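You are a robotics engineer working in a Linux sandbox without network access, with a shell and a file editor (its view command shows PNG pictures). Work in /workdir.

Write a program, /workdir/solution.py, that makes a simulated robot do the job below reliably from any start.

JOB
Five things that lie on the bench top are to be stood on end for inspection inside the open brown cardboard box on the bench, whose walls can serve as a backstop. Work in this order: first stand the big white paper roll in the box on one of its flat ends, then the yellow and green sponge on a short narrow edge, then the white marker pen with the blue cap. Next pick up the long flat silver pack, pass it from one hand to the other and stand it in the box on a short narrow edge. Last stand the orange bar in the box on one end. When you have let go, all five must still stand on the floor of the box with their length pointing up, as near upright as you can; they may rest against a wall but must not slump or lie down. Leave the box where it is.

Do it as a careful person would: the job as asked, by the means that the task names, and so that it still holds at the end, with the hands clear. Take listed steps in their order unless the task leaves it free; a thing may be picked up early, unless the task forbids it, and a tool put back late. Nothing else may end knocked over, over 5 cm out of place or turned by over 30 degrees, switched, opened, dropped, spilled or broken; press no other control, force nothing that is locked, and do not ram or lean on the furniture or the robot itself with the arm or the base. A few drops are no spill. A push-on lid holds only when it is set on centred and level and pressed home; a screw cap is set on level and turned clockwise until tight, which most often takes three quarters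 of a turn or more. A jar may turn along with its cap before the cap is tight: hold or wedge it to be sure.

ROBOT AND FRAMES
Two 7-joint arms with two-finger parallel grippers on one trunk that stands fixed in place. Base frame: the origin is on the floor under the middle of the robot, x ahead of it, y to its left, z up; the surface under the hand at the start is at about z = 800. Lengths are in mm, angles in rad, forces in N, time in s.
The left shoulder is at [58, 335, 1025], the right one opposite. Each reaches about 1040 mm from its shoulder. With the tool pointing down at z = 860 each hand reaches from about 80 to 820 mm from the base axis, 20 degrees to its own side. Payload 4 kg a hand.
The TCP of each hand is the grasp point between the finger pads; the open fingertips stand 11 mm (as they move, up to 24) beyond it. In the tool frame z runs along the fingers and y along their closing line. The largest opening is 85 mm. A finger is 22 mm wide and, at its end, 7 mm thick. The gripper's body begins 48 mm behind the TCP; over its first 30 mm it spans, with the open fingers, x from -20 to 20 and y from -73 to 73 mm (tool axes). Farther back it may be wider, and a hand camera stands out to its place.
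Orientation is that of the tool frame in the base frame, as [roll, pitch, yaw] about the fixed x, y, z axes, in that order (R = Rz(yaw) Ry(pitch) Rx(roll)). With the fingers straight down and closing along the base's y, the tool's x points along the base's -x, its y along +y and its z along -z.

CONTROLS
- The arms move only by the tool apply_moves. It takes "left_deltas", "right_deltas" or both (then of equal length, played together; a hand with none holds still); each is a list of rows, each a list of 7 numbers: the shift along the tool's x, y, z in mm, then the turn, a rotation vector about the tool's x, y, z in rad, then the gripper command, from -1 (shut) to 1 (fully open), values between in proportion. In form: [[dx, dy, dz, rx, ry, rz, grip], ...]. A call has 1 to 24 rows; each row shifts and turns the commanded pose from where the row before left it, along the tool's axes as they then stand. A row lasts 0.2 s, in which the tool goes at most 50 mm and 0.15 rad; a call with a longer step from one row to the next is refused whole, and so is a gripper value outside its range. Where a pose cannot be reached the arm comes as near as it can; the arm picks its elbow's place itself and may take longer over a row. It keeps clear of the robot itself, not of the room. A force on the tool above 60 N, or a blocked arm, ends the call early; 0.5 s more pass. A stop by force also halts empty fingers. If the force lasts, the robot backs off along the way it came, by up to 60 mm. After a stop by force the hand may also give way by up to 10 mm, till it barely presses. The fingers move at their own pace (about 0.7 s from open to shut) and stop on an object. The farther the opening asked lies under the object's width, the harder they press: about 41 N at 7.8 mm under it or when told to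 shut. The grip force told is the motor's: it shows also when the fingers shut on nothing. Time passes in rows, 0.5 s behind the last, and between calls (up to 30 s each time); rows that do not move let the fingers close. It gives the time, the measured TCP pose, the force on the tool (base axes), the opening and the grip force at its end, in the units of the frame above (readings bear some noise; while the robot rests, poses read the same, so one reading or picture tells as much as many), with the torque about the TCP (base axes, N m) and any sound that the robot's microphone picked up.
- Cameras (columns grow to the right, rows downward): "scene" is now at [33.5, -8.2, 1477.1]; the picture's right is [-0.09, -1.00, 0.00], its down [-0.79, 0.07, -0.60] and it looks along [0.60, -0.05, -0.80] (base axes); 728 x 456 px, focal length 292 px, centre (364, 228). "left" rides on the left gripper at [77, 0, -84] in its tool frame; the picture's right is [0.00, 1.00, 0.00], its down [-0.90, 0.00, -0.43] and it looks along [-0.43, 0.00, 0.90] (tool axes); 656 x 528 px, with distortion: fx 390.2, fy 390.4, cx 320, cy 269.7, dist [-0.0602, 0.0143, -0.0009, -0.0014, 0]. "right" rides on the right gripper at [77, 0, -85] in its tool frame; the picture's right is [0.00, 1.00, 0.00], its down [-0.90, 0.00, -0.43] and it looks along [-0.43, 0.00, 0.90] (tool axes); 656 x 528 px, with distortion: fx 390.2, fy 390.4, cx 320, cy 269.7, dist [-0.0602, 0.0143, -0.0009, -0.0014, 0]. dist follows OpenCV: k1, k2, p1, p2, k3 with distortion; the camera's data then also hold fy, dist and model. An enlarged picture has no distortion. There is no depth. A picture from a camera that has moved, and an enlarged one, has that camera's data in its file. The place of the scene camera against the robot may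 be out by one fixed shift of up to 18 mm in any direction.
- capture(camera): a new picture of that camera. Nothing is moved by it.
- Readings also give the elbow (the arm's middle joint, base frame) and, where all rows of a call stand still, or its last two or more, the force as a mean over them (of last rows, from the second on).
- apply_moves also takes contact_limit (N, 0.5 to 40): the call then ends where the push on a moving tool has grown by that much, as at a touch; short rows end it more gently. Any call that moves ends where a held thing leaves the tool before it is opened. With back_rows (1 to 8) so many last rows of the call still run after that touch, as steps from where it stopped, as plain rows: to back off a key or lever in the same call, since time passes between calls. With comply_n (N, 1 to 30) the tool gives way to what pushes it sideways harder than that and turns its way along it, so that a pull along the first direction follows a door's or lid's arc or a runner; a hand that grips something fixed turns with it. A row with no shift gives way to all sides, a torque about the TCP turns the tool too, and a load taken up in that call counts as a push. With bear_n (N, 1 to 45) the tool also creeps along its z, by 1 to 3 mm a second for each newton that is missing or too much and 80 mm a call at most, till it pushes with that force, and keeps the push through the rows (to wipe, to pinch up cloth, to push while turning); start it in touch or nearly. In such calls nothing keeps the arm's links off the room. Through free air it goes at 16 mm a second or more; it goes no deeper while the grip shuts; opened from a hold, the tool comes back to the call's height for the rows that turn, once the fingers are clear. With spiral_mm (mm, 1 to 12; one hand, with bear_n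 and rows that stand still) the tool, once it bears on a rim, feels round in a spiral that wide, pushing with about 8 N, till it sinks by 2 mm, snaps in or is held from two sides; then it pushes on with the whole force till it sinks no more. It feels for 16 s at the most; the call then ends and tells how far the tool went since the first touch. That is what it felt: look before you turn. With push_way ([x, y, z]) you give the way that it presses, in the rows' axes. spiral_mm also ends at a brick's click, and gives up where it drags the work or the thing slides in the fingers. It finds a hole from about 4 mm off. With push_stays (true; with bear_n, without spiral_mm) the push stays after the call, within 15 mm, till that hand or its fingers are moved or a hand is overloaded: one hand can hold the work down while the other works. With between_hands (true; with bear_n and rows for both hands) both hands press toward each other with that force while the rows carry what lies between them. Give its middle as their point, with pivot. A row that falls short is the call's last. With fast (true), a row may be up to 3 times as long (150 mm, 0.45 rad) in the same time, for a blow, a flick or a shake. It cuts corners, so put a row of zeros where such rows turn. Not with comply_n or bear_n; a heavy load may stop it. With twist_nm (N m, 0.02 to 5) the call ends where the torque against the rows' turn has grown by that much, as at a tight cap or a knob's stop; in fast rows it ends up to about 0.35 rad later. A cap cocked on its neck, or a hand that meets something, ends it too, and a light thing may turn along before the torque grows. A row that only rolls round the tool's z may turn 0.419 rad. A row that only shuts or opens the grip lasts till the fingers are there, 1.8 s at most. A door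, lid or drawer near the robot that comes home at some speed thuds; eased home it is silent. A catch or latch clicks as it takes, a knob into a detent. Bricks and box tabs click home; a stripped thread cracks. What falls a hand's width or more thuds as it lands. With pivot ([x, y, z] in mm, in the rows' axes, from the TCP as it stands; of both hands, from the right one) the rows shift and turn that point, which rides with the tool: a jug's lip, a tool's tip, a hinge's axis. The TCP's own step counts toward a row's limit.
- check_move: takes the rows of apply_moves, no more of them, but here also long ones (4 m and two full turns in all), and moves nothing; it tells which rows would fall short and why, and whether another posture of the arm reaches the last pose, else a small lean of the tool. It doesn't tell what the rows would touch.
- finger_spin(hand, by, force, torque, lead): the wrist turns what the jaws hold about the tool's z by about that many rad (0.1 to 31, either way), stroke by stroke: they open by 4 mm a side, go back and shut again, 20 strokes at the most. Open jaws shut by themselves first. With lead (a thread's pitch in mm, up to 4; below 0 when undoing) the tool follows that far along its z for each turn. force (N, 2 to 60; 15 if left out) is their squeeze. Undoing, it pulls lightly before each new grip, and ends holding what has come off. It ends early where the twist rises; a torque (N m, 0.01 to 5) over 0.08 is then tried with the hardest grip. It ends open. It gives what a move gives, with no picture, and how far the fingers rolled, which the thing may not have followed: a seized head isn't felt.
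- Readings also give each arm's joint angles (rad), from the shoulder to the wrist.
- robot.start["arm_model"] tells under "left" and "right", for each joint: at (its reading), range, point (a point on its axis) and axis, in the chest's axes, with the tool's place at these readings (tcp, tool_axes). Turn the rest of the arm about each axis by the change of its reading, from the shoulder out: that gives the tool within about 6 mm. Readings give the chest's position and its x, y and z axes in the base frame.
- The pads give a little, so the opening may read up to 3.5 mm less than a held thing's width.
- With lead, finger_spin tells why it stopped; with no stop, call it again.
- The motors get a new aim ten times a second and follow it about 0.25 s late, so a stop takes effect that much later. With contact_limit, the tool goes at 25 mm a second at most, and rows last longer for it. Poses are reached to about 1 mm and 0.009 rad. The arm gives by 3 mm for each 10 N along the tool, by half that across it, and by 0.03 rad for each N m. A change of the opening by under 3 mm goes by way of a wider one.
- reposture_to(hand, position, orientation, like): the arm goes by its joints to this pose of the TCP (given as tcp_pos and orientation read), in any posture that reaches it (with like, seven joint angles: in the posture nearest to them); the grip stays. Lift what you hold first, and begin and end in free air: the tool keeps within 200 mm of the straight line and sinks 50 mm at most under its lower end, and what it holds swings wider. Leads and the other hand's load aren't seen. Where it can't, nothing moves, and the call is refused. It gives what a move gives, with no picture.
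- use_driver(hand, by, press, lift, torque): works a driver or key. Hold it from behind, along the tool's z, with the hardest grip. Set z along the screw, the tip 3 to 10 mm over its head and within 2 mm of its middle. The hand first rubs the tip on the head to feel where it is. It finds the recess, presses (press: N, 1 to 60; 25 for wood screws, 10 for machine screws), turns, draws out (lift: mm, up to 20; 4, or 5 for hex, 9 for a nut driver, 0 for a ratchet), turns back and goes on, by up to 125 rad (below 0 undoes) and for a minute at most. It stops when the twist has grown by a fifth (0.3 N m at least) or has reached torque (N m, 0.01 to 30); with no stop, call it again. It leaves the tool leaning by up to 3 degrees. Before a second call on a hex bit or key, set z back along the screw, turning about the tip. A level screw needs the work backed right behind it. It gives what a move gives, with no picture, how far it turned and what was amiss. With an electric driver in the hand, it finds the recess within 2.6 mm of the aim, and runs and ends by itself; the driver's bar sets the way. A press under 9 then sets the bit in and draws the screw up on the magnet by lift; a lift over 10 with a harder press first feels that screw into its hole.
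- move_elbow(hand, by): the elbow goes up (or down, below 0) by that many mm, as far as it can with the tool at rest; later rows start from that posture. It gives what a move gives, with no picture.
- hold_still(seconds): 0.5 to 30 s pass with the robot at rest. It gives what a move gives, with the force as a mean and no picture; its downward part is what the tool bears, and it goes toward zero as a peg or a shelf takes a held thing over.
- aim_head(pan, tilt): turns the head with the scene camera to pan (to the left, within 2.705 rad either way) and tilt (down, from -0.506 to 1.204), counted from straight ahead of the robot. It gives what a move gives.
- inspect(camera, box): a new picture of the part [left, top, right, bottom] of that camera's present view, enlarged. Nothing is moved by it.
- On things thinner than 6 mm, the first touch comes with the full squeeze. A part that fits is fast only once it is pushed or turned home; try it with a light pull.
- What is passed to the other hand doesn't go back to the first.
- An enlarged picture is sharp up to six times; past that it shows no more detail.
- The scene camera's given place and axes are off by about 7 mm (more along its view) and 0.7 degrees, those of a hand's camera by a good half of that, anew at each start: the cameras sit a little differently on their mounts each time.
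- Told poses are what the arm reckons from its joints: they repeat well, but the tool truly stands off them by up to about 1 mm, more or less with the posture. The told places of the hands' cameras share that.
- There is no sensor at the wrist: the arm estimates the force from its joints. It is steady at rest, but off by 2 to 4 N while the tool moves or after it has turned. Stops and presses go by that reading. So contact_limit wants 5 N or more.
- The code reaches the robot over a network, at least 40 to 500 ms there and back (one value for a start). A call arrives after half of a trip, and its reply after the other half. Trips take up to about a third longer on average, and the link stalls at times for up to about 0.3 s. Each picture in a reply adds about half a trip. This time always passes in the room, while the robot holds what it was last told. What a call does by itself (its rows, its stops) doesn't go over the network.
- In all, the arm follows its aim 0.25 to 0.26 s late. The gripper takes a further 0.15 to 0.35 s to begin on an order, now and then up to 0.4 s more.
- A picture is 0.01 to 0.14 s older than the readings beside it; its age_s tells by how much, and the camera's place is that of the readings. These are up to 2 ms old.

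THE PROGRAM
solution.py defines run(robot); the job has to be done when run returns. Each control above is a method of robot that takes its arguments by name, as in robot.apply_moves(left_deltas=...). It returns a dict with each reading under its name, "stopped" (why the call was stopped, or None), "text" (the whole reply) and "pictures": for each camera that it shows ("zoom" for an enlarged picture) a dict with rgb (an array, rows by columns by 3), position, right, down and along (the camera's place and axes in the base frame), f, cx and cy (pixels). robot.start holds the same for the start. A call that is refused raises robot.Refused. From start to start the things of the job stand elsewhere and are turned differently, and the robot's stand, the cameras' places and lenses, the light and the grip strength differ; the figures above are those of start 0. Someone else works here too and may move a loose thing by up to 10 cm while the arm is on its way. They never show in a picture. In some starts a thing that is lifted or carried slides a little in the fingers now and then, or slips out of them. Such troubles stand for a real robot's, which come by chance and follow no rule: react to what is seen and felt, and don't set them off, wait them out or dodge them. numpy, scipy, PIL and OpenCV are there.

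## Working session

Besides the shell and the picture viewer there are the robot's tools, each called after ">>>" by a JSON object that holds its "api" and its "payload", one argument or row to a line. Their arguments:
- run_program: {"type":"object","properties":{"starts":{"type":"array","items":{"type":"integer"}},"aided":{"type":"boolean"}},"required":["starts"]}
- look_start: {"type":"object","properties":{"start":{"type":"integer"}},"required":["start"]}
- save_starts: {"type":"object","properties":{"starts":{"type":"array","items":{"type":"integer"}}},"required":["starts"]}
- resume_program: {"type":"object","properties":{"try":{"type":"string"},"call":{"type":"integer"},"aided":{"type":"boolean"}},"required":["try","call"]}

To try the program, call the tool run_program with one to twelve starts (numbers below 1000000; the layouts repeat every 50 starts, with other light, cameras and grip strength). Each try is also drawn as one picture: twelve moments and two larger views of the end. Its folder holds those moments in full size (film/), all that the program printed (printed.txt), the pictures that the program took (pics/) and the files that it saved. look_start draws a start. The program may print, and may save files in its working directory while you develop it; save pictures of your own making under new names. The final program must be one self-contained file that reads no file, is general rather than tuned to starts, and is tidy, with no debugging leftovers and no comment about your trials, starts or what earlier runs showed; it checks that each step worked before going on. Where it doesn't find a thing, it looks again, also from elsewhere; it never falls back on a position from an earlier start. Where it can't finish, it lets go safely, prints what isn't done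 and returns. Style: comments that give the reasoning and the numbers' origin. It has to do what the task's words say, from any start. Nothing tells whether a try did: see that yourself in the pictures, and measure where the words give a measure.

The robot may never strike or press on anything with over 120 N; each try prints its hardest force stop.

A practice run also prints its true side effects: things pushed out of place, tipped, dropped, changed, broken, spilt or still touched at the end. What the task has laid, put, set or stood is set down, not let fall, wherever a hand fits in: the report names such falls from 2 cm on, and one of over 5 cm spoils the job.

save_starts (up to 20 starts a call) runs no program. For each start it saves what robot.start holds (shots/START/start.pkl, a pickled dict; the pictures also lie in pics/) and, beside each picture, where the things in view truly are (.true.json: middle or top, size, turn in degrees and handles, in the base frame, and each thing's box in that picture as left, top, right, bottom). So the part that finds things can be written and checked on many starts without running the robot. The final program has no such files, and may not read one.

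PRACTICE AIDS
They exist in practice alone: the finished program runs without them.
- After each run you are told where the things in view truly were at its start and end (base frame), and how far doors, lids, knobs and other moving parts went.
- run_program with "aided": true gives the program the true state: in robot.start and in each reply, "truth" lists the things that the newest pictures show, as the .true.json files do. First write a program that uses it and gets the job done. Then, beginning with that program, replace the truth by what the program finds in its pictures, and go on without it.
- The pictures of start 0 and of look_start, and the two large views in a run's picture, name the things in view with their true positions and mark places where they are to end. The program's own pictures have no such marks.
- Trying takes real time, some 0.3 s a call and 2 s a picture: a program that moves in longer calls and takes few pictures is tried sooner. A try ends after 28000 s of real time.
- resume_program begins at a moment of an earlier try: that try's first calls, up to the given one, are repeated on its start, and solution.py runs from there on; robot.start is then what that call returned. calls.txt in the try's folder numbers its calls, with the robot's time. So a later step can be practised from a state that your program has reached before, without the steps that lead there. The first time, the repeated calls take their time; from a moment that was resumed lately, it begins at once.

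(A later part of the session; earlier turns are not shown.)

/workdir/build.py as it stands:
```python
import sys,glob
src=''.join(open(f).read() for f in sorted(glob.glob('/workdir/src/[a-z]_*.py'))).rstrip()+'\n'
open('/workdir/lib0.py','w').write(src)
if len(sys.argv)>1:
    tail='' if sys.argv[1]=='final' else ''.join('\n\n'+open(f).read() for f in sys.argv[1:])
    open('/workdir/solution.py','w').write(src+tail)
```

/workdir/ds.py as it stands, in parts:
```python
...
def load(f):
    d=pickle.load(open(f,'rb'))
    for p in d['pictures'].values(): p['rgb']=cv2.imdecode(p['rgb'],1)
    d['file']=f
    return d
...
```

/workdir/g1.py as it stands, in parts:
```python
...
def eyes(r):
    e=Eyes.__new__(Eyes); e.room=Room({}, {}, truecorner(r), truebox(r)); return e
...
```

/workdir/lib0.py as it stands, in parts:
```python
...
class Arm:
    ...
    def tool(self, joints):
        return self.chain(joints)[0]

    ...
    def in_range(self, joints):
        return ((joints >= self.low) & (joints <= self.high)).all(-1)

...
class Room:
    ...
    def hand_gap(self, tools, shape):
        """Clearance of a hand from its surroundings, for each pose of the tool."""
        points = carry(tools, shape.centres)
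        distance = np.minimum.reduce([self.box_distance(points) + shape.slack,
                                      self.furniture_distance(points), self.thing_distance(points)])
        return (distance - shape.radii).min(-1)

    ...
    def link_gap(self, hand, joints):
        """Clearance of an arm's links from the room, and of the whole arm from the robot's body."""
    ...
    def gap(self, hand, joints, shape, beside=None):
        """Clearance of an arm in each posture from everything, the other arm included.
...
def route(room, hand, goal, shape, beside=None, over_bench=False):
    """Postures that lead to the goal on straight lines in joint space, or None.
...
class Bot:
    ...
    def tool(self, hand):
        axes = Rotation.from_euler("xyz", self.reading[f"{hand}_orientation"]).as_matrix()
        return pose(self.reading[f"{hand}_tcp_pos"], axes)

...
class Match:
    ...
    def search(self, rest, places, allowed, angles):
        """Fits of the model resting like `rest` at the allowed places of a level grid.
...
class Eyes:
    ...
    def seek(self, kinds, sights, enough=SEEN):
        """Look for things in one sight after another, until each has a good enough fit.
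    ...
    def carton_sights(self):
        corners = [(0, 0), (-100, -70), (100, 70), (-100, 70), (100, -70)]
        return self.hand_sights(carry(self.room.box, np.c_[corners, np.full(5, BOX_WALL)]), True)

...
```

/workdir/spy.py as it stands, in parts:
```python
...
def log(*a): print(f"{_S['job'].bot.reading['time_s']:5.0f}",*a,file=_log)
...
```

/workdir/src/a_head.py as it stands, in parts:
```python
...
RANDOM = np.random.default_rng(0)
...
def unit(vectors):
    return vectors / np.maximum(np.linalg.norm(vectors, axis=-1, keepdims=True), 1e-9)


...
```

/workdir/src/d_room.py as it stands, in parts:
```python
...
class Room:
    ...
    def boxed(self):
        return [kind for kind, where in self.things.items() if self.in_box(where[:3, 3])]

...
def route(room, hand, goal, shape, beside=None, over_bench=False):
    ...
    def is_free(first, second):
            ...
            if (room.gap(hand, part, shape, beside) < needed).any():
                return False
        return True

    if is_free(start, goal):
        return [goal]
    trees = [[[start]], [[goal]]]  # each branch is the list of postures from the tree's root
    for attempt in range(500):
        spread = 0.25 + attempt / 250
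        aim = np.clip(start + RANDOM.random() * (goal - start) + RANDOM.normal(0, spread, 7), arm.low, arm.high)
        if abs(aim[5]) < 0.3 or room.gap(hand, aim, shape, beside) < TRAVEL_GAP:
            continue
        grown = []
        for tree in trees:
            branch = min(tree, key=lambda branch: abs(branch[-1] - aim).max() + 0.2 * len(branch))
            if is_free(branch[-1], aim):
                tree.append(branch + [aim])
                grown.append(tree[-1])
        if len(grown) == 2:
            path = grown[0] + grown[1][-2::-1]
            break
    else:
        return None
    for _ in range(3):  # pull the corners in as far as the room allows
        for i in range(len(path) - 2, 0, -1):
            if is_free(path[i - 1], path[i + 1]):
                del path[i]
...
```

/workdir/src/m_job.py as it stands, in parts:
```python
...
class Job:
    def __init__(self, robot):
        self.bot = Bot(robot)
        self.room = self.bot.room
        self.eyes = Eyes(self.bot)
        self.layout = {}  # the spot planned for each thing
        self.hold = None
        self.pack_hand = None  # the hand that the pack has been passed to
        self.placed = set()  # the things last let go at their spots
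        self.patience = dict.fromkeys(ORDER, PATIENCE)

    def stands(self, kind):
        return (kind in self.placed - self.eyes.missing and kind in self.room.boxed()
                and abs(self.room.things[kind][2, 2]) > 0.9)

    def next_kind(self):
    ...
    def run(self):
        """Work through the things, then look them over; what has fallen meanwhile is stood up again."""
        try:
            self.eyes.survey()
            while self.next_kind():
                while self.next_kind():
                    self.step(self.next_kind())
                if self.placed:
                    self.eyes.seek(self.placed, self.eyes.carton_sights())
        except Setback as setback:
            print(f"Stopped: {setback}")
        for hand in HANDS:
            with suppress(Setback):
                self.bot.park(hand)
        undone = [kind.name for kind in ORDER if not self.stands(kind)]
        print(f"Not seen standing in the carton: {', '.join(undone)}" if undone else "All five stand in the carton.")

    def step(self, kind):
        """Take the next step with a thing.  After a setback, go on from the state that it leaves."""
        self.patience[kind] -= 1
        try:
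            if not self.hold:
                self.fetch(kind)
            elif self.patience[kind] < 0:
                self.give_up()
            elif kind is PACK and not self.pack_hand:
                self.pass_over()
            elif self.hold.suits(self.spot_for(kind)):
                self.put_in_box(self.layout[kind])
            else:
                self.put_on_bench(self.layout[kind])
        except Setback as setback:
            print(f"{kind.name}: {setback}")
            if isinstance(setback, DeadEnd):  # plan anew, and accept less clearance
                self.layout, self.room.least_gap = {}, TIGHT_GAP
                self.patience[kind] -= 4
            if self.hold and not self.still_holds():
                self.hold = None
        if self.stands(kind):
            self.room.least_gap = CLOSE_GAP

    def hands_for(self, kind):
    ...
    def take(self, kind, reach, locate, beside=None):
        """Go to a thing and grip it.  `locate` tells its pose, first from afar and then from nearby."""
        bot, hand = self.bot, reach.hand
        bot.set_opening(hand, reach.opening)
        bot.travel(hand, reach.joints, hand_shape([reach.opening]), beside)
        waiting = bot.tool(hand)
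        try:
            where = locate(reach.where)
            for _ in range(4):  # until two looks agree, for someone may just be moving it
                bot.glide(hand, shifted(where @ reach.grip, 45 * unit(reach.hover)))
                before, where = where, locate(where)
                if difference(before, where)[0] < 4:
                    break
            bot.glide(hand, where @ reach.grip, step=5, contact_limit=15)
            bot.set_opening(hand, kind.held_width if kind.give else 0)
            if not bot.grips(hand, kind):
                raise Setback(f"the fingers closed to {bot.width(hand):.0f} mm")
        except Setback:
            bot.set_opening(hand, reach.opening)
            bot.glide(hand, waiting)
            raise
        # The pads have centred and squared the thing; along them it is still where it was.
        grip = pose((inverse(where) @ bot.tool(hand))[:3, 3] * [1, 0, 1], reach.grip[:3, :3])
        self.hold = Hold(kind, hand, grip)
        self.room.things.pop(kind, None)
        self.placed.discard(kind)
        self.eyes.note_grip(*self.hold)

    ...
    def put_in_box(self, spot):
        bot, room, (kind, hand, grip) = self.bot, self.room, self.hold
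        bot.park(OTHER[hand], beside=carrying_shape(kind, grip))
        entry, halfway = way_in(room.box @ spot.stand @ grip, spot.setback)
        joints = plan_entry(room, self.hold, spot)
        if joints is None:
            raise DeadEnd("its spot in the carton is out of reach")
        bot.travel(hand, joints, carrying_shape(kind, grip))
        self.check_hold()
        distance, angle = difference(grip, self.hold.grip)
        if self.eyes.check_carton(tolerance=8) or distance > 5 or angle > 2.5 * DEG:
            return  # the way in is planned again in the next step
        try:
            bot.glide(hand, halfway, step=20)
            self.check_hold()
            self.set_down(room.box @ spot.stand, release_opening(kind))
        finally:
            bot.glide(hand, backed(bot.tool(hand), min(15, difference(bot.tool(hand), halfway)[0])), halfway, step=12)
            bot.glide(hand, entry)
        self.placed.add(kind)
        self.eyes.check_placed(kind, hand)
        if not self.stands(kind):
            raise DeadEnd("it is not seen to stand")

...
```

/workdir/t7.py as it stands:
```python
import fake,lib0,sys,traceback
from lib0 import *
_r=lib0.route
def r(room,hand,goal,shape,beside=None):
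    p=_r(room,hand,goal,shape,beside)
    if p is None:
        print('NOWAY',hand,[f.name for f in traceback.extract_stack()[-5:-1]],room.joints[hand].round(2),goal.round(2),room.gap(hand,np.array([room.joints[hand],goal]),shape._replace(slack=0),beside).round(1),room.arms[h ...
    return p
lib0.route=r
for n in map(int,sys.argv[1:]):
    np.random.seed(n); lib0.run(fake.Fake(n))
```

```bash
cd /workdir; cat > S.py <<'E'
# slides and slip-outs in the logs
import sys,re,glob
for f in [g for a in sys.argv[1:] for g in sorted(glob.glob(f'/workdir/runs/{a}*/log.txt'),key=lambda s:int(re.findall(r'start(\d+)',s)[0]))]:
    o=[]; sab=False
    for l in open(f):
        m=re.search(r'track #\d+ \w* ?(roll|sponge|pen|pack|bar) agree \S+ slid \[(.*?)\] (\S+) z (\d+)',l)
        if m:
            x,y,z=map(float,m[2].split())
            if max(abs(x),abs(z))>4.5 or abs(float(m[3]))>2: o.append(f'{m[1][:3]}({x:.0f},{z:.0f},{float(m[3]):.0f}°)')
        if 'SABOT' in l: o.append('SAB')
        if 'SETB' in l and ('slipped' in l or 'left the tool' in l): o.append('OUT')
        if 'SETB' in l and ('off where' in l or 'no longer' in l) and 'MOVED' not in o: o.append('MOVED')
    if o: print(f.split('/')[-2],*o)
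E
python3 S.py 020 021 022; grep -B6 -A3 "no free way" runs/022_start39/log.txt | cut -c1-130;  grep -B3 -A8 "left the tool" runs/022_start35/log.txt | cut -c1-130
```

```text
020_start2 spo(-5,-2,0°)
020_start8 pen(2,2,3°) pac(-2,-0,2°) pac(-2,0,2°) pac(-5,-1,4°) bar(-2,-3,3°)
020_start9 spo(-5,0,-0°) pac(-0,-0,4°) pac(-7,1,5°)
020_start20 spo(-5,-1,0°)
021_start4 rol(-2,-1,4°) pen(-2,1,4°) pac(-5,-0,4°) bar(7,-2,-4°) bar(2,-5,-4°)
021_start5 spo(-5,-3,-0°) pac(-3,0,4°) bar(-3,-2,3°)
021_start10 rol(-0,-2,3°) OUT OUT pac(-4,-0,3°)
021_start14 pac(-3,2,3°)
021_start15 spo(2,-3,-3°) pac(-4,1,4°) pac(-3,-6,3°)
021_start19 rol(0,-5,-0°) pac(-4,-0,4°)
021_start23 MOVED
021_start24 spo(-5,-1,-0°)
021_start25 pac(-2,0,2°)
021_start27 rol(1,-5,0°) pac(-4,0,4°) pac(-0,-6,0°)
022_start30 spo(-5,2,-0°) SAB pen(3,-2,-2°) pen(-4,1,14°)
022_start31 SAB OUT
022_start32 pac(3,-2,-2°) SAB OUT bar(-4,0,6°)
022_start33 SAB OUT MOVED
022_start34 SAB OUT bar(-5,-6,2°)
022_start35 OUT SAB OUT pac(-4,0,4°) bar(-3,-1,2°)
022_start36 spo(-2,-5,0°) SAB OUT
022_start37 rol(-1,0,3°) pac(-8,-0,8°) SAB OUT bar(-3,-0,4°)
022_start38 rol(-1,-2,4°) pac(-6,-0,5°) SAB OUT
022_start39 SAB OUT spo(-6,-1,0°)
  461   fit #79 scene silver pack 0.94 [ 469.7 -150.5  810. ] true off [ 0.  -0.5  0.3] tilt 90 exp 0.0
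  482   fit #80 left silver pack 0.99 [ 470.2 -148.9  810. ] true off [ 0.  -1.1  0.2] tilt 90 exp 0.0
  485   fit #81 left silver pack 0.97 [ 471.2 -149.2  810. ] true off [ 0.  -0.8  1.2] tilt 90 exp 0.0
  492   grip #82 silver pack left 800 49.6 true off [-0.2 -0.3  0.3] tilt 90 exp 0.2
  495   track #83 silver pack agree 0.00 slid [-0.3  0.3 -0.5] -0.1 z 931 w 49.6 true off [-0.5 -0.5  1.3] tilt 90 exp 0.2
  495 pass_over silver pack
  495 SETBACK the left arm finds no free way
  495 pass_over silver pack
  495 layout r75t1(-159,28 s0) r60t1(-24,-111 s0)
  524   track #84 silver pack agree 0.00 slid [-0.  -0.6 -0.2] -0.0 z 994 w 49.6 true off [0.4 0.2 1. ] tilt 90 exp 0.1
  228   fit #42 left marker pen 0.91 [441.7  -5.4 809. ] true off [ 0.  -2.  -0.8] tilt 0 exp 0.0
  232   fit #43 left marker pen 0.85 [442.   -5.1 809. ] true off [ 0.  -1.9 -1.3] tilt 0 exp 0.0
  238   grip #44 marker pen left 800 16.8 true off [ 0.2 -2.3 -1.4] tilt 1 exp 0.2
  242 SETBACK the left hand was stopped: stopped in row 7 (left hand): the held thing left the tool; the commanded pose is now the
  242 fetch marker pen
  247   carton True [794.3 -79.5] 154.5 
  247   fit #46 scene marker pen 0.80 [442.9  -4.9 809. ] true off [ 0.  -1.6  1. ] tilt 0 exp 0.0
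  247   fit #47 scene orange bar 0.97 [ 418.1 -400.3  814. ] true off [ 0.  -0.3  1.9] tilt 90 exp 0.0
  247   fit #47 scene silver pack 0.97 [ 418.5 -200.4  810. ] true off [ 0.  -0.4  1.5] tilt 90 exp 0.0
  262   fit #48 left marker pen 0.91 [444.6  -4.5 809. ] true off [ 0.  -2.1 -0.7] tilt 0 exp 0.0
  267   fit #49 left marker pen 0.85 [445.   -4.3 809. ] true off [ 0.  -2.1 -1.1] tilt 0 exp 0.0
  273   grip #50 marker pen left 800 16.8 true off [ 0.1 -2.1 -1.2] tilt 1 exp 0.1
```

```bash
cd /workdir; sed -i 's/def r(room,hand,goal,shape,beside=None):/def r(room,hand,goal,shape,beside=None,**k):/; s/p=_r(room,hand,goal,shape,beside)/t0=time.time(); p=_r(room,hand,goal,shape,beside,**k)\n    if time.time()-t0>2: print("slow",round(time.time()-t0),k,p and len(p))\n    if p is None: pickle.dump((room,hand,goal,shape,beside),open("v\/noway.pk","wb"))/; s/^import fake,lib0/import time,pickle,fake,lib0/' t7.py; timeout 400 python3 t7.py 39 26 2>&1 | cut -c1-260
```

```text
All five stand in the carton.
slow 3 {'over_bench': np.True_} None
NOWAY left ['run', 'step', 'pass_over', 'travel'] [ 1.03  0.73 -0.31  1.16 -2.6  -1.22 -1.43] [ 0.29  0.2   0.    1.79 -0.34  1.09 -1.71] [ 28.4 144.9] [[372.0, -201.0, 955.0], [415.0, 129.0, 1017.0]] [270. 440.]
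All five stand in the carton.
```

```bash
cd /workdir; cat > t8.py <<'E'
import pickle,time
from lib0 import *
import lib0
np.set_printoptions(precision=2,suppress=True,linewidth=200)
room,hand,goal,shape,beside=pickle.load(open('v/noway.pk','rb'))
start=room.joints[hand]; arm=room.arms[hand]; sh=shape._replace(slack=0)
P=np.linspace(start,goal,11); print('line',room.gap(hand,P,sh),room.link_gap(hand,P),room.hand_gap(arm.tool(P),sh)); print(arm.tool(P)[:,:3,3].T.round(0))
for ob in (True,False):
    r=[]
    for i in range(8):
        t0=time.time(); p=route(room,hand,goal,shape,beside,ob); r.append((p and len(p),round(time.time()-t0,1)))
    print(ob,r)
E
python3 t8.py
```

```text
line [ 28.4   19.3   56.64 112.83 137.83 149.31 155.1  139.15 137.73 134.26 144.91] [ 76.9   94.21 110.2  124.77 137.83 149.31 155.1  155.1  155.1  151.26 144.91] [ 28.4   19.3   56.64 112.83 146.37 165.03 161.17 139.15 137.73 134.26 190.9 ]
[[ 372.  477.  556.  604.  623.  618.  597.  565.  525.  475.  415.]
 [-201. -211. -214. -213. -210. -199. -175. -133.  -67.   22.  129.]
 [ 955. 1002. 1063. 1121. 1164. 1182. 1173. 1140. 1095. 1049. 1017.]]
True [(None, 1.8), (None, 1.4), (2, 0.6), (None, 1.7), (2, 0.8), (2, 1.1), (2, 1.0), (2, 0.8)]
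False [(None, 2.8), (2, 1.0), (2, 1.7), (2, 0.6), (2, 2.3), (2, 2.2), (2, 0.8), (2, 3.4)]
```

```bash
cd /workdir; cat >> t8.py <<'E'
c=np.zeros(5,int)
for a in range(500):
    aim=np.clip(start+RANDOM.random()*(goal-start)+RANDOM.normal(0,.25+a/250,7),arm.low,arm.high)
    if abs(aim[5])<.3: c[0]+=1; continue
    if room.gap(hand,aim,sh)<25: c[1]+=1; continue
    c[2]+=1; c[3]+=room.gap(hand,np.linspace(start,aim,60),sh).min()>=25; c[4]+=room.gap(hand,np.linspace(goal,aim,60),sh).min()>=25
print(c, room.gap(hand,np.linspace(start,start-[0,.3,0,0,0,0,0],8),sh))
E
sed -i 's/^for ob in (True,False):/for ob in ():/' t8.py; python3 t8.py | tail -1
```

```text
[ 77 286 137   1  79] [28.4  32.85 40.78 59.35 65.32 63.84 63.32 60.29]
```

```bash
cd /workdir; python3 - <<'E'
def sub(p,a,b):
    s=open(p).read(); assert s.count(a)==1,(p,a,s.count(a)); open(p,'w').write(s.replace(a,b))
p='src/d_room.py'
sub(p,"spread = 0.25 + attempt / 250","spread = 0.25 + attempt / 400")
sub(p,'''            if is_free(branch[-1], aim):
                tree.append(branch + [aim])
                grown.append(tree[-1])
''','''            short = branch[-1] + 0.4 * unit(aim - branch[-1])  # short steps get out of tight places
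            if is_free(branch[-1], aim):
                tree.append(branch + [aim])
                grown.append(tree[-1])
            elif abs(short[5]) > 0.3 and arm.in_range(short) and is_free(branch[-1], short):
                tree.append(branch + [short])
''')
p='src/m_job.py'
sub(p,'''        self.placed = set()  # the things last let go at their spots
''','')
sub(p,'''        return (kind in self.placed - self.eyes.missing and kind in self.room.boxed()
                and abs(self.room.things[kind][2, 2]) > 0.9)
''','''        """Whether the thing was upright in the carton when last seen."""
        return kind in self.room.boxed() and kind not in self.eyes.missing and abs(self.room.things[kind][2, 2]) > 0.9
''')
sub(p,'''                if self.placed:
                    self.eyes.seek(self.placed, self.eyes.carton_sights())
''','''                if self.room.boxed():
                    self.eyes.seek(self.room.boxed(), self.eyes.carton_sights())
''')
sub(p,'''        if self.stands(kind):
            return
        where, spot''','''        if self.stands(kind):  # though maybe not at its spot
            self.layout = {}
            return
        where, spot''')
sub(p,"        self.placed.discard(kind)\n","")
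sub(p,"        self.placed.add(kind)\n","")
E
grep -n "placed" src/m_job.py; python3 build.py; sed -i 's/^for ob in ():/for ob in (True,):/' t8.py; python3 t8.py | tail -2 | head -1
```

```text
220:        self.eyes.check_placed(kind, hand)
True [(2, 1.7), (2, 1.5), (2, 2.8), (2, 2.5), (2, 1.8), (2, 2.5), (2, 0.8), (2, 3.4)]
```

```bash
cd /workdir; python3 build.py spy.py
```

```text
(no output)
```

>>> {"api": "run_program", "payload": {
  "starts": [26,28,29,40,41,42,43,44,45,46,47,48],
  "aided": true
}}

```text
start 26: the program ran to its end; ended at 465 s after 224 calls; force stops 0; side effects: none; picture: runs/023_start26/film.png
truly, at the start (base frame, mm): till roll middle [509.0, 263.0, 833.0], turned -65.0 degrees; stock carton top [759.0, -270.0, 804.0], turned -56.0 degrees; sponge middle [384.0, 185.0, 816.0]; marker pen middle [444.0, 61.0, 809.0], turned 144.0 degrees; dried fish pack middle [420.0, -200.0, 810.0], turned -90.0 degrees; crisp bar middle [420.0, -400.0, 814.0], turned -90.0 degrees; front carton flap middle [635.0, -355.0, 904.0], turned to 11.9 degrees (shut 0.0, open 270.0); left carton flap middle [649.0, -109.0, 904.0], turned to 12.0 degrees (shut 0.0, open 270.0); stock carton middle [759.0, -270.0, 885.0], turned -56.0 degrees; bars key middle [642.0, -569.0, 880.0], slid to -0.0 (shut 0.0, open 3.0); bags key middle [642.0, -618.0, 880.0], slid to -0.0 (shut 0.0, open 3.0)
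truly, at the end (base frame, mm): till roll middle [834.0, -378.0, 844.0], turned 42.0 degrees; stock carton top [759.0, -270.0, 804.0], turned -56.0 degrees; sponge middle [780.0, -325.0, 851.0]; marker pen middle [768.0, -113.0, 871.0], turned 58.0 degrees; dried fish pack middle [894.0, -264.0, 887.0], turned -56.0 degrees; crisp bar middle [837.0, -185.0, 866.0], turned -56.0 degrees
truly, parts that move: front carton flap turns from 0 (shut) to 270 (open) degrees: 11.9 at the start, 11.9 to 11.9 on the way, 11.9 at the end; left carton flap turns from 0 (shut) to 270 (open) degrees: 12 at the start, 12 to 12.1 on the way, 12.1 at the end; bars key slides from 0 (shut) to 3 (open) mm: -0 at the start, -0 to -0 on the way, -0 at the end; bags key slides from 0 (shut) to 3 (open) mm: -0 at the start, -0 to -0 on the way, -0 at the end; back carton flap turns from 0 (shut) to 270 (open) degrees: 11.9 at the start, 11.9 to 11.9 on the way, 11.9 at the end; top bench drawer slides from 0 (shut) to 455 (open) mm: 0 at the start, 0 to 0 on the way, 0 at the end; second bench drawer slides from 0 (shut) to 455 (open) mm: 0 at the start, 0 to 0 on the way, 0 at the end; third bench drawer slides from 0 (shut) to 455 (open) mm: 0 at the start, 0 to 0 on the way, 0 at the end
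marker pen: the right hand was stopped: stopped in row 7 (right hand): the held thing left the tool; the commanded pose is now the measured one
All five stand in the carton.

start 28: the program ran to its end; ended at 466 s after 198 calls; force stops 0; side effects: none; picture: runs/023_start28/film.png
truly, at the start (base frame, mm): till roll middle [537.0, 359.0, 833.0], turned 73.0 degrees; sponge middle [430.0, 30.0, 816.0]; marker pen middle [371.0, -112.0, 809.0], turned 1.0 degrees; dried fish pack middle [420.0, -200.0, 810.0], turned -90.0 degrees; crisp bar middle [420.0, -400.0, 814.0], turned -90.0 degrees; back carton flap middle [681.0, 55.0, 904.0], turned to 11.9 degrees (shut 0.0, open 270.0); left carton flap middle [779.0, -172.0, 904.0], turned to 12.0 degrees (shut 0.0, open 270.0); bars key middle [642.0, -569.0, 880.0], slid to -0.0 (shut 0.0, open 3.0)
truly, at the end (base frame, mm): till roll middle [869.0, 50.0, 844.0], turned -167.0 degrees; stock carton top [827.0, 18.0, 804.0], turned 76.0 degrees; sponge middle [875.0, -114.0, 851.0]; marker pen middle [951.0, 116.0, 871.0], turned 12.0 degrees; dried fish pack middle [931.0, -43.0, 887.0], turned -104.0 degrees; crisp bar middle [885.0, 162.0, 866.0], turned -44.0 degrees
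truly, parts that move: back carton flap turns from 0 (shut) to 270 (open) degrees: 11.9 at the start, 11.9 to 11.9 on the way, 11.9 at the end; left carton flap turns from 0 (shut) to 270 (open) degrees: 12 at the start, 12 to 12.1 on the way, 12.1 at the end; bars key slides from 0 (shut) to 3 (open) mm: -0 at the start, -0 to -0 on the way, -0 at the end; top bench drawer slides from 0 (shut) to 455 (open) mm: 0 at the start, 0 to 0 on the way, 0 at the end; right carton flap turns from 0 (shut) to 270 (open) degrees: 12 at the start, 12 to 12.1 on the way, 12.1 at the end; second bench drawer slides from 0 (shut) to 455 (open) mm: 0 at the start, 0 to 0 on the way, 0 at the end; front carton flap turns from 0 (shut) to 270 (open) degrees: 11.9 at the start, 11.9 to 11.9 on the way, 11.9 at the end; bags key slides from 0 (shut) to 3 (open) mm: -0 at the start, -0 to -0 on the way, -0 at the end
All five stand in the carton.

start 29: the program ran to its end; ended at 424 s after 205 calls; force stops 0; side effects: none; picture: runs/023_start29/film.png
truly, at the start (base frame, mm): till roll middle [508.0, 352.0, 833.0], turned -81.0 degrees; stock carton top [839.0, -58.0, 804.0], turned -41.0 degrees; sponge middle [526.0, 164.0, 816.0]; marker pen middle [560.0, 9.0, 809.0], turned 95.0 degrees; dried fish pack middle [470.0, -150.0, 810.0], turned -90.0 degrees; crisp bar middle [470.0, -350.0, 814.0], turned -90.0 degrees; left carton flap middle [692.0, 71.0, 904.0], turned to 12.0 degrees (shut 0.0, open 270.0); front carton flap middle [740.0, -171.0, 904.0], turned to 11.9 degrees (shut 0.0, open 270.0); bars key middle [692.0, -519.0, 880.0], slid to -0.0 (shut 0.0, open 3.0); top bench drawer middle [590.0, 104.0, 686.0], slid to 0.0 (shut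 0.0, open 455.0); bags key middle [692.0, -568.0, 880.0], slid to -0.0 (shut 0.0, open 3.0); tomato snack bag middle [850.0, 350.0, 821.0], turned -90.0 degrees
truly, at the end (base frame, mm): till roll middle [950.0, -68.0, 844.0], turned 14.0 degrees; stock carton top [839.0, -58.0, 804.0], turned -41.0 degrees; sponge middle [829.0, -111.0, 851.0]; marker pen middle [934.0, 4.0, 871.0], turned 16.0 degrees; dried fish pack middle [952.0, -163.0, 887.0], turned -117.0 degrees; crisp bar middle [854.0, 78.0, 866.0], turned -41.0 degrees
truly, parts that move: left carton flap turns from 0 (shut) to 270 (open) degrees: 12 at the start, 12 to 12.1 on the way, 12.1 at the end; front carton flap turns from 0 (shut) to 270 (open) degrees: 11.9 at the start, 11.9 to 11.9 on the way, 11.9 at the end; bars key slides from 0 (shut) to 3 (open) mm: -0 at the start, -0 to -0 on the way, -0 at the end; top bench drawer slides from 0 (shut) to 455 (open) mm: 0 at the start, 0 to 0 on the way, 0 at the end; bags key slides from 0 (shut) to 3 (open) mm: -0 at the start, -0 to -0 on the way, -0 at the end; second bench drawer slides from 0 (shut) to 455 (open) mm: 0 at the start, 0 to 0 on the way, 0 at the end; back carton flap turns from 0 (shut) to 270 (open) degrees: 11.9 at the start, 11.9 to 11.9 on the way, 11.9 at the end; right carton flap turns from 0 (shut) to 270 (open) degrees: 12 at the start, 12 to 12.1 on the way, 12.1 at the end
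marker pen: its spot in the carton is out of reach
All five stand in the carton.

start 40: the program ran to its end; ended at 524 s after 256 calls; force stops 0; side effects: none; picture: runs/023_start40/film.png
truly, at the start (base frame, mm): till roll middle [486.0, 424.0, 833.0], turned 32.0 degrees; stock carton top [816.0, 153.0, 804.0], turned -13.0 degrees; sponge middle [500.0, 234.0, 816.0]; marker pen middle [333.0, 290.0, 809.0], turned -95.0 degrees; dried fish pack middle [420.0, -100.0, 810.0], turned -90.0 degrees; crisp bar middle [420.0, -300.0, 814.0], turned -90.0 degrees; left carton flap middle [626.0, 197.0, 904.0], turned to 12.0 degrees (shut 0.0, open 270.0)
truly, at the end (base frame, mm): till roll middle [902.0, 70.0, 844.0], turned -47.0 degrees; stock carton top [816.0, 153.0, 804.0], turned -13.0 degrees; sponge middle [863.0, 221.0, 851.0]; marker pen middle [799.0, 76.0, 871.0], turned -68.0 degrees; dried fish pack middle [978.0, 139.0, 887.0], turned 77.0 degrees; crisp bar middle [788.0, 273.0, 866.0], turned -28.0 degrees
truly, parts that move: left carton flap turns from 0 (shut) to 270 (open) degrees: 12 at the start, 12 to 12.1 on the way, 12.1 at the end; front carton flap turns from 0 (shut) to 270 (open) degrees: 11.9 at the start, 11.9 to 11.9 on the way, 11.9 at the end; top bench drawer slides from 0 (shut) to 455 (open) mm: 0 at the start, 0 to 0 on the way, 0 at the end; back carton flap turns from 0 (shut) to 270 (open) degrees: 11.9 at the start, 11.9 to 11.9 on the way, 11.9 at the end; second bench drawer slides from 0 (shut) to 455 (open) mm: 0 at the start, 0 to 0 on the way, 0 at the end; right carton flap turns from 0 (shut) to 270 (open) degrees: 12 at the start, 12 to 12.1 on the way, 12.1 at the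 end; third bench drawer slides from 0 (shut) to 455 (open) mm: 0 at the start, 0 to 0 on the way, 0 at the end; bars key slides from 0 (shut) to 3 (open) mm: -0 at the start, -0 to -0 on the way, -0 at the end
All five stand in the carton.

start 41: the program ran to its end; ended at 516 s after 242 calls; force stops 0; side effects: none; picture: runs/023_start41/film.png
truly, at the start (base frame, mm): till roll middle [568.0, 273.0, 833.0], turned 106.0 degrees; sponge middle [567.0, 72.0, 816.0]; marker pen middle [423.0, 170.0, 809.0], turned -4.0 degrees; dried fish pack middle [470.0, -100.0, 810.0], turned -90.0 degrees; crisp bar middle [470.0, -300.0, 814.0], turned -90.0 degrees; front carton flap middle [692.0, -64.0, 904.0], turned to 11.9 degrees (shut 0.0, open 270.0); bars key middle [692.0, -469.0, 880.0], slid to -0.0 (shut 0.0, open 3.0); left carton flap middle [790.0, 162.0, 904.0], turned to 12.0 degrees (shut 0.0, open 270.0); bags key middle [692.0, -518.0, 880.0], slid to -0.0 (shut 0.0, open 3.0); right carton flap middle [886.0, -217.0, 904.0], turned to 12.0 degrees (shut 0.0, open 270.0); stock carton middle [838.0, -27.0, 885.0], turned -76.0 degrees; crackers key middle [692.0, -568.0, 880.0], slid to -0.0 (shut 0.0, open 3.0)
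truly, at the end (base frame, mm): till roll middle [920.0, -50.0, 844.0], turned -15.0 degrees; sponge middle [826.0, -31.0, 851.0]; marker pen middle [951.0, -143.0, 871.0], turned 13.0 degrees; dried fish pack middle [857.0, -182.0, 887.0], turned 28.0 degrees; crisp bar middle [929.0, 73.0, 866.0], turned -76.0 degrees
truly, parts that move: front carton flap turns from 0 (shut) to 270 (open) degrees: 11.9 at the start, 11.9 to 11.9 on the way, 11.9 at the end; bars key slides from 0 (shut) to 3 (open) mm: -0 at the start, -0 to -0 on the way, -0 at the end; left carton flap turns from 0 (shut) to 270 (open) degrees: 12 at the start, 12 to 12 on the way, 12 at the end; bags key slides from 0 (shut) to 3 (open) mm: -0 at the start, -0 to -0 on the way, -0 at the end; right carton flap turns from 0 (shut) to 270 (open) degrees: 12 at the start, 12 to 12 on the way, 12 at the end; crackers key slides from 0 (shut) to 3 (open) mm: -0 at the start, -0 to -0 on the way, -0 at the end; top bench drawer slides from 0 (shut) to 455 (open) mm: 0 at the start, 0 to 0 on the way, 0 at the end; second bench drawer slides from 0 (shut) to 455 (open) mm: 0 at the start, 0 to 0 on the way, 0 at the end
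marker pen: it is 67 mm and 3 degrees off where it was seen
All five stand in the carton.

start 42: the program ran to its end; ended at 406 s after 199 calls; force stops 0; side effects: none; picture: runs/023_start42/film.png
truly, at the start (base frame, mm): till roll middle [459.0, 371.0, 833.0], turned -52.0 degrees; sponge middle [558.0, 216.0, 816.0]; marker pen middle [421.0, 108.0, 809.0], turned 40.0 degrees; dried fish pack middle [520.0, -150.0, 810.0], turned -90.0 degrees; crisp bar middle [520.0, -350.0, 814.0], turned -90.0 degrees; back carton flap middle [650.0, 17.0, 904.0], turned to 11.9 degrees (shut 0.0, open 270.0); left carton flap middle [778.0, -193.0, 904.0], turned to 12.0 degrees (shut 0.0, open 270.0); stock carton middle [799.0, 1.0, 885.0], turned 84.0 degrees; right carton flap middle [820.0, 195.0, 904.0], turned to 12.0 degrees (shut 0.0, open 270.0)
truly, at the end (base frame, mm): till roll middle [888.0, 18.0, 844.0], turned 7.0 degrees; stock carton top [799.0, 1.0, 804.0], turned 84.0 degrees; sponge middle [821.0, -132.0, 851.0]; marker pen middle [907.0, 115.0, 871.0], turned 22.0 degrees; dried fish pack middle [908.0, -64.0, 887.0], turned -96.0 degrees; crisp bar middle [827.0, 153.0, 866.0], turned 159.0 degrees
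truly, parts that move: back carton flap turns from 0 (shut) to 270 (open) degrees: 11.9 at the start, 11.9 to 11.9 on the way, 11.9 at the end; left carton flap turns from 0 (shut) to 270 (open) degrees: 12 at the start, 12 to 12 on the way, 12 at the end; right carton flap turns from 0 (shut) to 270 (open) degrees: 12 at the start, 12 to 12 on the way, 12 at the end; top bench drawer slides from 0 (shut) to 455 (open) mm: 0 at the start, 0 to 0 on the way, 0 at the end; second bench drawer slides from 0 (shut) to 455 (open) mm: 0 at the start, 0 to 0 on the way, 0 at the end; front carton flap turns from 0 (shut) to 270 (open) degrees: 11.9 at the start, 11.9 to 11.9 on the way, 11.9 at the end; third bench drawer slides from 0 (shut) to 455 (open) mm: 0 at the start, 0 to 0 on the way, 0 at the end; bars key slides from 0 (shut) to 3 (open) mm: -0 at the start, -0 to -0 on the way, -0 at the end
All five stand in the carton.

start 43: the program ran to its end; ended at 448 s after 203 calls; force stops 0; side effects: none; picture: runs/023_start43/film.png
truly, at the start (base frame, mm): till roll middle [492.0, 344.0, 833.0], turned -143.0 degrees; sponge middle [353.0, 359.0, 816.0]; marker pen middle [362.0, 159.0, 809.0], turned 111.0 degrees; dried fish pack middle [470.0, -150.0, 810.0], turned -90.0 degrees; crisp bar middle [470.0, -350.0, 814.0], turned -90.0 degrees; front carton flap middle [701.0, -155.0, 904.0], turned to 11.9 degrees (shut 0.0, open 270.0); left carton flap middle [747.0, 87.0, 904.0], turned to 12.0 degrees (shut 0.0, open 270.0); bars key middle [692.0, -519.0, 880.0], slid to -0.0 (shut 0.0, open 3.0); stock carton middle [835.0, -87.0, 885.0], turned -63.0 degrees; top bench drawer middle [590.0, 104.0, 686.0], slid to 0.0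 (shut 0.0, open 455.0); bags key middle [692.0, -568.0, 880.0], slid to -0.0 (shut 0.0, open 3.0); tomato snack bag middle [850.0, 350.0, 821.0], turned -90.0 degrees; right carton flap middle [923.0, -262.0, 904.0], turned to 12.0 degrees (shut 0.0, open 270.0)
truly, at the end (base frame, mm): till roll middle [949.0, -117.0, 844.0], turned 4.0 degrees; sponge middle [827.0, -104.0, 851.0]; marker pen middle [930.0, -34.0, 871.0], turned -1.0 degrees; dried fish pack middle [925.0, -208.0, 887.0], turned -124.0 degrees; crisp bar middle [883.0, 59.0, 866.0], turned -49.0 degrees
truly, parts that move: front carton flap turns from 0 (shut) to 270 (open) degrees: 11.9 at the start, 11.9 to 11.9 on the way, 11.9 at the end; left carton flap turns from 0 (shut) to 270 (open) degrees: 12 at the start, 12 to 12.1 on the way, 12.1 at the end; bars key slides from 0 (shut) to 3 (open) mm: -0 at the start, -0 to -0 on the way, -0 at the end; top bench drawer slides from 0 (shut) to 455 (open) mm: 0 at the start, 0 to 0 on the way, 0 at the end; bags key slides from 0 (shut) to 3 (open) mm: -0 at the start, -0 to -0 on the way, -0 at the end; right carton flap turns from 0 (shut) to 270 (open) degrees: 12 at the start, 12 to 12.1 on the way, 12.1 at the end; second bench drawer slides from 0 (shut) to 455 (open) mm: 0 at the start, 0 to 0 on the way, 0 at the end; back carton flap turns from 0 (shut) to 270 (open) degrees: 11.9 at the start, 11.9 to 11.9 on the way, 11.9 at the end
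All five stand in the carton.

start 44: the program ran to its end; ended at 532 s after 268 calls; force stops 0; side effects: none; picture: runs/023_start44/film.png
truly, at the start (base frame, mm): till roll middle [466.0, 409.0, 833.0], turned 103.0 degrees; sponge middle [546.0, 121.0, 816.0]; marker pen middle [630.0, -26.0, 809.0], turned 166.0 degrees; dried fish pack middle [520.0, -150.0, 810.0], turned -90.0 degrees; crisp bar middle [520.0, -350.0, 814.0], turned -90.0 degrees; front carton flap middle [748.0, 49.0, 904.0], turned to 11.9 degrees (shut 0.0, open 270.0); top bench drawer middle [640.0, 104.0, 686.0], slid to 0.0 (shut 0.0, open 455.0)
truly, at the end (base frame, mm): till roll middle [990.0, 76.0, 844.0], turned -178.0 degrees; stock carton top [897.0, 33.0, 804.0], turned -96.0 degrees; sponge middle [938.0, 41.0, 851.0]; marker pen middle [1020.0, 132.0, 871.0], turned 0.0 degrees; dried fish pack middle [1001.0, -30.0, 887.0], turned -82.0 degrees; crisp bar middle [921.0, -122.0, 866.0], turned 39.0 degrees
truly, parts that move: front carton flap turns from 0 (shut) to 270 (open) degrees: 11.9 at the start, 11.9 to 11.9 on the way, 11.9 at the end; top bench drawer slides from 0 (shut) to 455 (open) mm: 0 at the start, 0 to 0 on the way, 0 at the end; left carton flap turns from 0 (shut) to 270 (open) degrees: 12 at the start, 12 to 12.1 on the way, 12.1 at the end; second bench drawer slides from 0 (shut) to 455 (open) mm: 0 at the start, 0 to 0 on the way, 0 at the end; back carton flap turns from 0 (shut) to 270 (open) degrees: 11.9 at the start, 11.9 to 11.9 on the way, 11.9 at the end; right carton flap turns from 0 (shut) to 270 (open) degrees: 12 at the start, 12 to 12.1 on the way, 12.1 at the end; third bench drawer slides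 from 0 (shut) to 455 (open) mm: 0 at the start, 0 to 0 on the way, 0 at the end; bars key slides from 0 (shut) to 3 (open) mm: -0 at the start, -0 to -0 on the way, -0 at the end
All five stand in the carton.

start 45: the program ran to its end; ended at 418 s after 200 calls; force stops 0; side effects: none; picture: runs/023_start45/film.png
truly, at the start (base frame, mm): till roll middle [413.0, 401.0, 833.0], turned -52.0 degrees; sponge middle [483.0, 219.0, 816.0]; marker pen middle [376.0, 55.0, 809.0], turned -80.0 degrees; dried fish pack middle [470.0, -100.0, 810.0], turned -90.0 degrees; crisp bar middle [470.0, -300.0, 814.0], turned -90.0 degrees; front carton flap middle [609.0, -137.0, 904.0], turned to 11.9 degrees (shut 0.0, open 270.0); right carton flap middle [747.0, -341.0, 904.0], turned to 12.0 degrees (shut 0.0, open 270.0); stock carton middle [759.0, -146.0, 885.0], turned -94.0 degrees; bars key middle [692.0, -469.0, 880.0], slid to -0.0 (shut 0.0, open 3.0); left carton flap middle [771.0, 49.0, 904.0], turned to 12.0 degrees (shut 0.0, open 270.0); bags key middle [692.0, -518.0, 880.0], slid to -0.0 (shut 0.0, open 3.0); top bench drawer middle [590.0, 154.0, 686.0], slid to 0.0 (shut 0.0, open 455.0); crackers key middle [692.0, -568.0, 880.0], slid to -0.0 (shut 0.0, open 3.0)
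truly, at the end (base frame, mm): till roll middle [848.0, -113.0, 844.0], turned 15.0 degrees; sponge middle [762.0, -258.0, 851.0]; marker pen middle [849.0, -13.0, 871.0], turned 48.0 degrees; dried fish pack middle [872.0, -197.0, 887.0], turned -94.0 degrees; crisp bar middle [738.0, 14.0, 866.0], turned 176.0 degrees
truly, parts that move: front carton flap turns from 0 (shut) to 270 (open) degrees: 11.9 at the start, 11.9 to 11.9 on the way, 11.9 at the end; right carton flap turns from 0 (shut) to 270 (open) degrees: 12 at the start, 12 to 12 on the way, 12 at the end; bars key slides from 0 (shut) to 3 (open) mm: -0 at the start, -0 to -0 on the way, -0 at the end; left carton flap turns from 0 (shut) to 270 (open) degrees: 12 at the start, 12 to 12 on the way, 12 at the end; bags key slides from 0 (shut) to 3 (open) mm: -0 at the start, -0 to -0 on the way, -0 at the end; top bench drawer slides from 0 (shut) to 455 (open) mm: 0 at the start, 0 to 0 on the way, 0 at the end; crackers key slides from 0 (shut) to 3 (open) mm: -0 at the start, -0 to -0 on the way, -0 at the end; second bench drawer slides from 0 (shut) to 455 (open) mm: 0 at the start, 0 to 0 on the way, 0 at the end
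All five stand in the carton.

start 46: the program ran to its end; ended at 512 s after 235 calls; force stops 0; side effects: none; picture: runs/023_start46/film.png
truly, at the start (base frame, mm): till roll middle [468.0, 459.0, 833.0], turned -161.0 degrees; sponge middle [414.0, 265.0, 816.0]; marker pen middle [503.0, 81.0, 809.0], turned -44.0 degrees; dried fish pack middle [470.0, -150.0, 810.0], turned -90.0 degrees; crisp bar middle [470.0, -350.0, 814.0], turned -90.0 degrees; left carton flap middle [612.0, -270.0, 904.0], turned to 12.0 degrees (shut 0.0, open 270.0); back carton flap middle [787.0, -96.0, 904.0], turned to 11.9 degrees (shut 0.0, open 270.0); stock carton middle [806.0, -245.0, 885.0], turned 7.0 degrees
truly, at the end (base frame, mm): till roll middle [744.0, -278.0, 844.0], turned 162.0 degrees; sponge middle [928.0, -169.0, 851.0]; marker pen middle [820.0, -138.0, 871.0], turned 55.0 degrees; dried fish pack middle [738.0, -145.0, 887.0], turned -6.0 degrees; crisp bar middle [967.0, -291.0, 866.0], turned 82.0 degrees
truly, parts that move: left carton flap turns from 0 (shut) to 270 (open) degrees: 12 at the start, 12 to 12.1 on the way, 12.1 at the end; back carton flap turns from 0 (shut) to 270 (open) degrees: 11.9 at the start, 11.9 to 11.9 on the way, 11.9 at the end; top bench drawer slides from 0 (shut) to 455 (open) mm: 0 at the start, 0 to 0 on the way, 0 at the end; second bench drawer slides from 0 (shut) to 455 (open) mm: 0 at the start, 0 to 0 on the way, 0 at the end; third bench drawer slides from 0 (shut) to 455 (open) mm: 0 at the start, 0 to 0 on the way, 0 at the end; bars key slides from 0 (shut) to 3 (open) mm: -0 at the start, -0 to -0 on the way, -0 at the end; front carton flap turns from 0 (shut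) to 270 (open) degrees: 11.9 at the start, 11.9 to 11.9 on the way, 11.9 at the end; bags key slides from 0 (shut) to 3 (open) mm: -0 at the start, -0 to -0 on the way, -0 at the end
All five stand in the carton.

start 47: the program ran to its end; ended at 468 s after 230 calls; force stops 0; side effects: none; picture: runs/023_start47/film.png
truly, at the start (base frame, mm): till roll middle [451.0, 413.0, 833.0], turned -54.0 degrees; sponge middle [467.0, 134.0, 816.0]; marker pen middle [468.0, -26.0, 809.0], turned -18.0 degrees; dried fish pack middle [470.0, -150.0, 810.0], turned -90.0 degrees; crisp bar middle [470.0, -350.0, 814.0], turned -90.0 degrees; front carton flap middle [700.0, -156.0, 904.0], turned to 11.9 degrees (shut 0.0, open 270.0); left carton flap middle [822.0, 59.0, 904.0], turned to 12.0 degrees (shut 0.0, open 270.0); top bench drawer middle [590.0, 104.0, 686.0], slid to 0.0 (shut 0.0, open 455.0)
truly, at the end (base frame, mm): till roll middle [851.0, -214.0, 844.0], turned -38.0 degrees; sponge middle [923.0, -20.0, 851.0]; marker pen middle [977.0, -239.0, 871.0], turned -29.0 degrees; dried fish pack middle [843.0, 16.0, 887.0], turned -22.0 degrees; crisp bar middle [962.0, -122.0, 866.0], turned -82.0 degrees
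truly, parts that move: front carton flap turns from 0 (shut) to 270 (open) degrees: 11.9 at the start, 11.9 to 11.9 on the way, 11.9 at the end; left carton flap turns from 0 (shut) to 270 (open) degrees: 12 at the start, 12 to 12.1 on the way, 12.1 at the end; top bench drawer slides from 0 (shut) to 455 (open) mm: 0 at the start, 0 to 0 on the way, 0 at the end; second bench drawer slides from 0 (shut) to 455 (open) mm: 0 at the start, 0 to 0 on the way, 0 at the end; back carton flap turns from 0 (shut) to 270 (open) degrees: 11.9 at the start, 11.9 to 11.9 on the way, 11.9 at the end; right carton flap turns from 0 (shut) to 270 (open) degrees: 12 at the start, 12 to 12.1 on the way, 12.1 at the end; bars key slides from 0 (shut) to 3 (open) mm: -0 at the start, -0 to -0 on the way, -0 at the end; bags key slides from 0 (shut) to 3 (open) mm: -0 at the start, -0 to -0 on the way, -0 at the end
All five stand in the carton.

start 48: the program ran to its end; ended at 428 s after 204 calls; force stops 0; side effects: none; picture: runs/023_start48/film.png
truly, at the start (base frame, mm): till roll middle [467.0, 200.0, 833.0], turned -49.0 degrees; sponge middle [315.0, 210.0, 816.0]; marker pen middle [322.0, 29.0, 809.0], turned -103.0 degrees; dried fish pack middle [420.0, -200.0, 810.0], turned -90.0 degrees; crisp bar middle [420.0, -400.0, 814.0], turned -90.0 degrees; right carton flap middle [540.0, 45.0, 904.0], turned to 12.0 degrees (shut 0.0, open 270.0); front carton flap middle [712.0, 222.0, 904.0], turned to 11.9 degrees (shut 0.0, open 270.0); back carton flap middle [754.0, -76.0, 904.0], turned to 11.9 degrees (shut 0.0, open 270.0); stock carton middle [733.0, 73.0, 885.0], turned -172.0 degrees; bars key middle [642.0, -569.0, 880.0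], slid to -0.0 (shut 0.0, open 3.0); bags key middle [642.0, -618.0, 880.0], slid to -0.0 (shut 0.0, open 3.0)
truly, at the end (base frame, mm): till roll middle [860.0, 104.0, 844.0], turned 177.0 degrees; stock carton top [733.0, 73.0, 804.0], turned -172.0 degrees; sponge middle [765.0, 141.0, 851.0]; marker pen middle [867.0, 13.0, 871.0], turned -28.0 degrees; dried fish pack middle [756.0, -41.0, 887.0], turned 8.0 degrees; crisp bar middle [639.0, 174.0, 866.0], turned 9.0 degrees
truly, parts that move: right carton flap turns from 0 (shut) to 270 (open) degrees: 12 at the start, 12 to 12.1 on the way, 12.1 at the end; front carton flap turns from 0 (shut) to 270 (open) degrees: 11.9 at the start, 11.9 to 11.9 on the way, 11.9 at the end; back carton flap turns from 0 (shut) to 270 (open) degrees: 11.9 at the start, 11.9 to 11.9 on the way, 11.9 at the end; bars key slides from 0 (shut) to 3 (open) mm: -0 at the start, -0 to -0 on the way, -0 at the end; bags key slides from 0 (shut) to 3 (open) mm: -0 at the start, -0 to -0 on the way, -0 at the end; top bench drawer slides from 0 (shut) to 455 (open) mm: 0 at the start, 0 to 0 on the way, 0 at the end; second bench drawer slides from 0 (shut) to 455 (open) mm: 0 at the start, 0 to 0 on the way, 0 at the end; third bench drawer slides from 0 (shut) to 455 (open) mm: 0 at the start, 0 to 0 on the way, 0 at the end
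All five stand in the carton.
```

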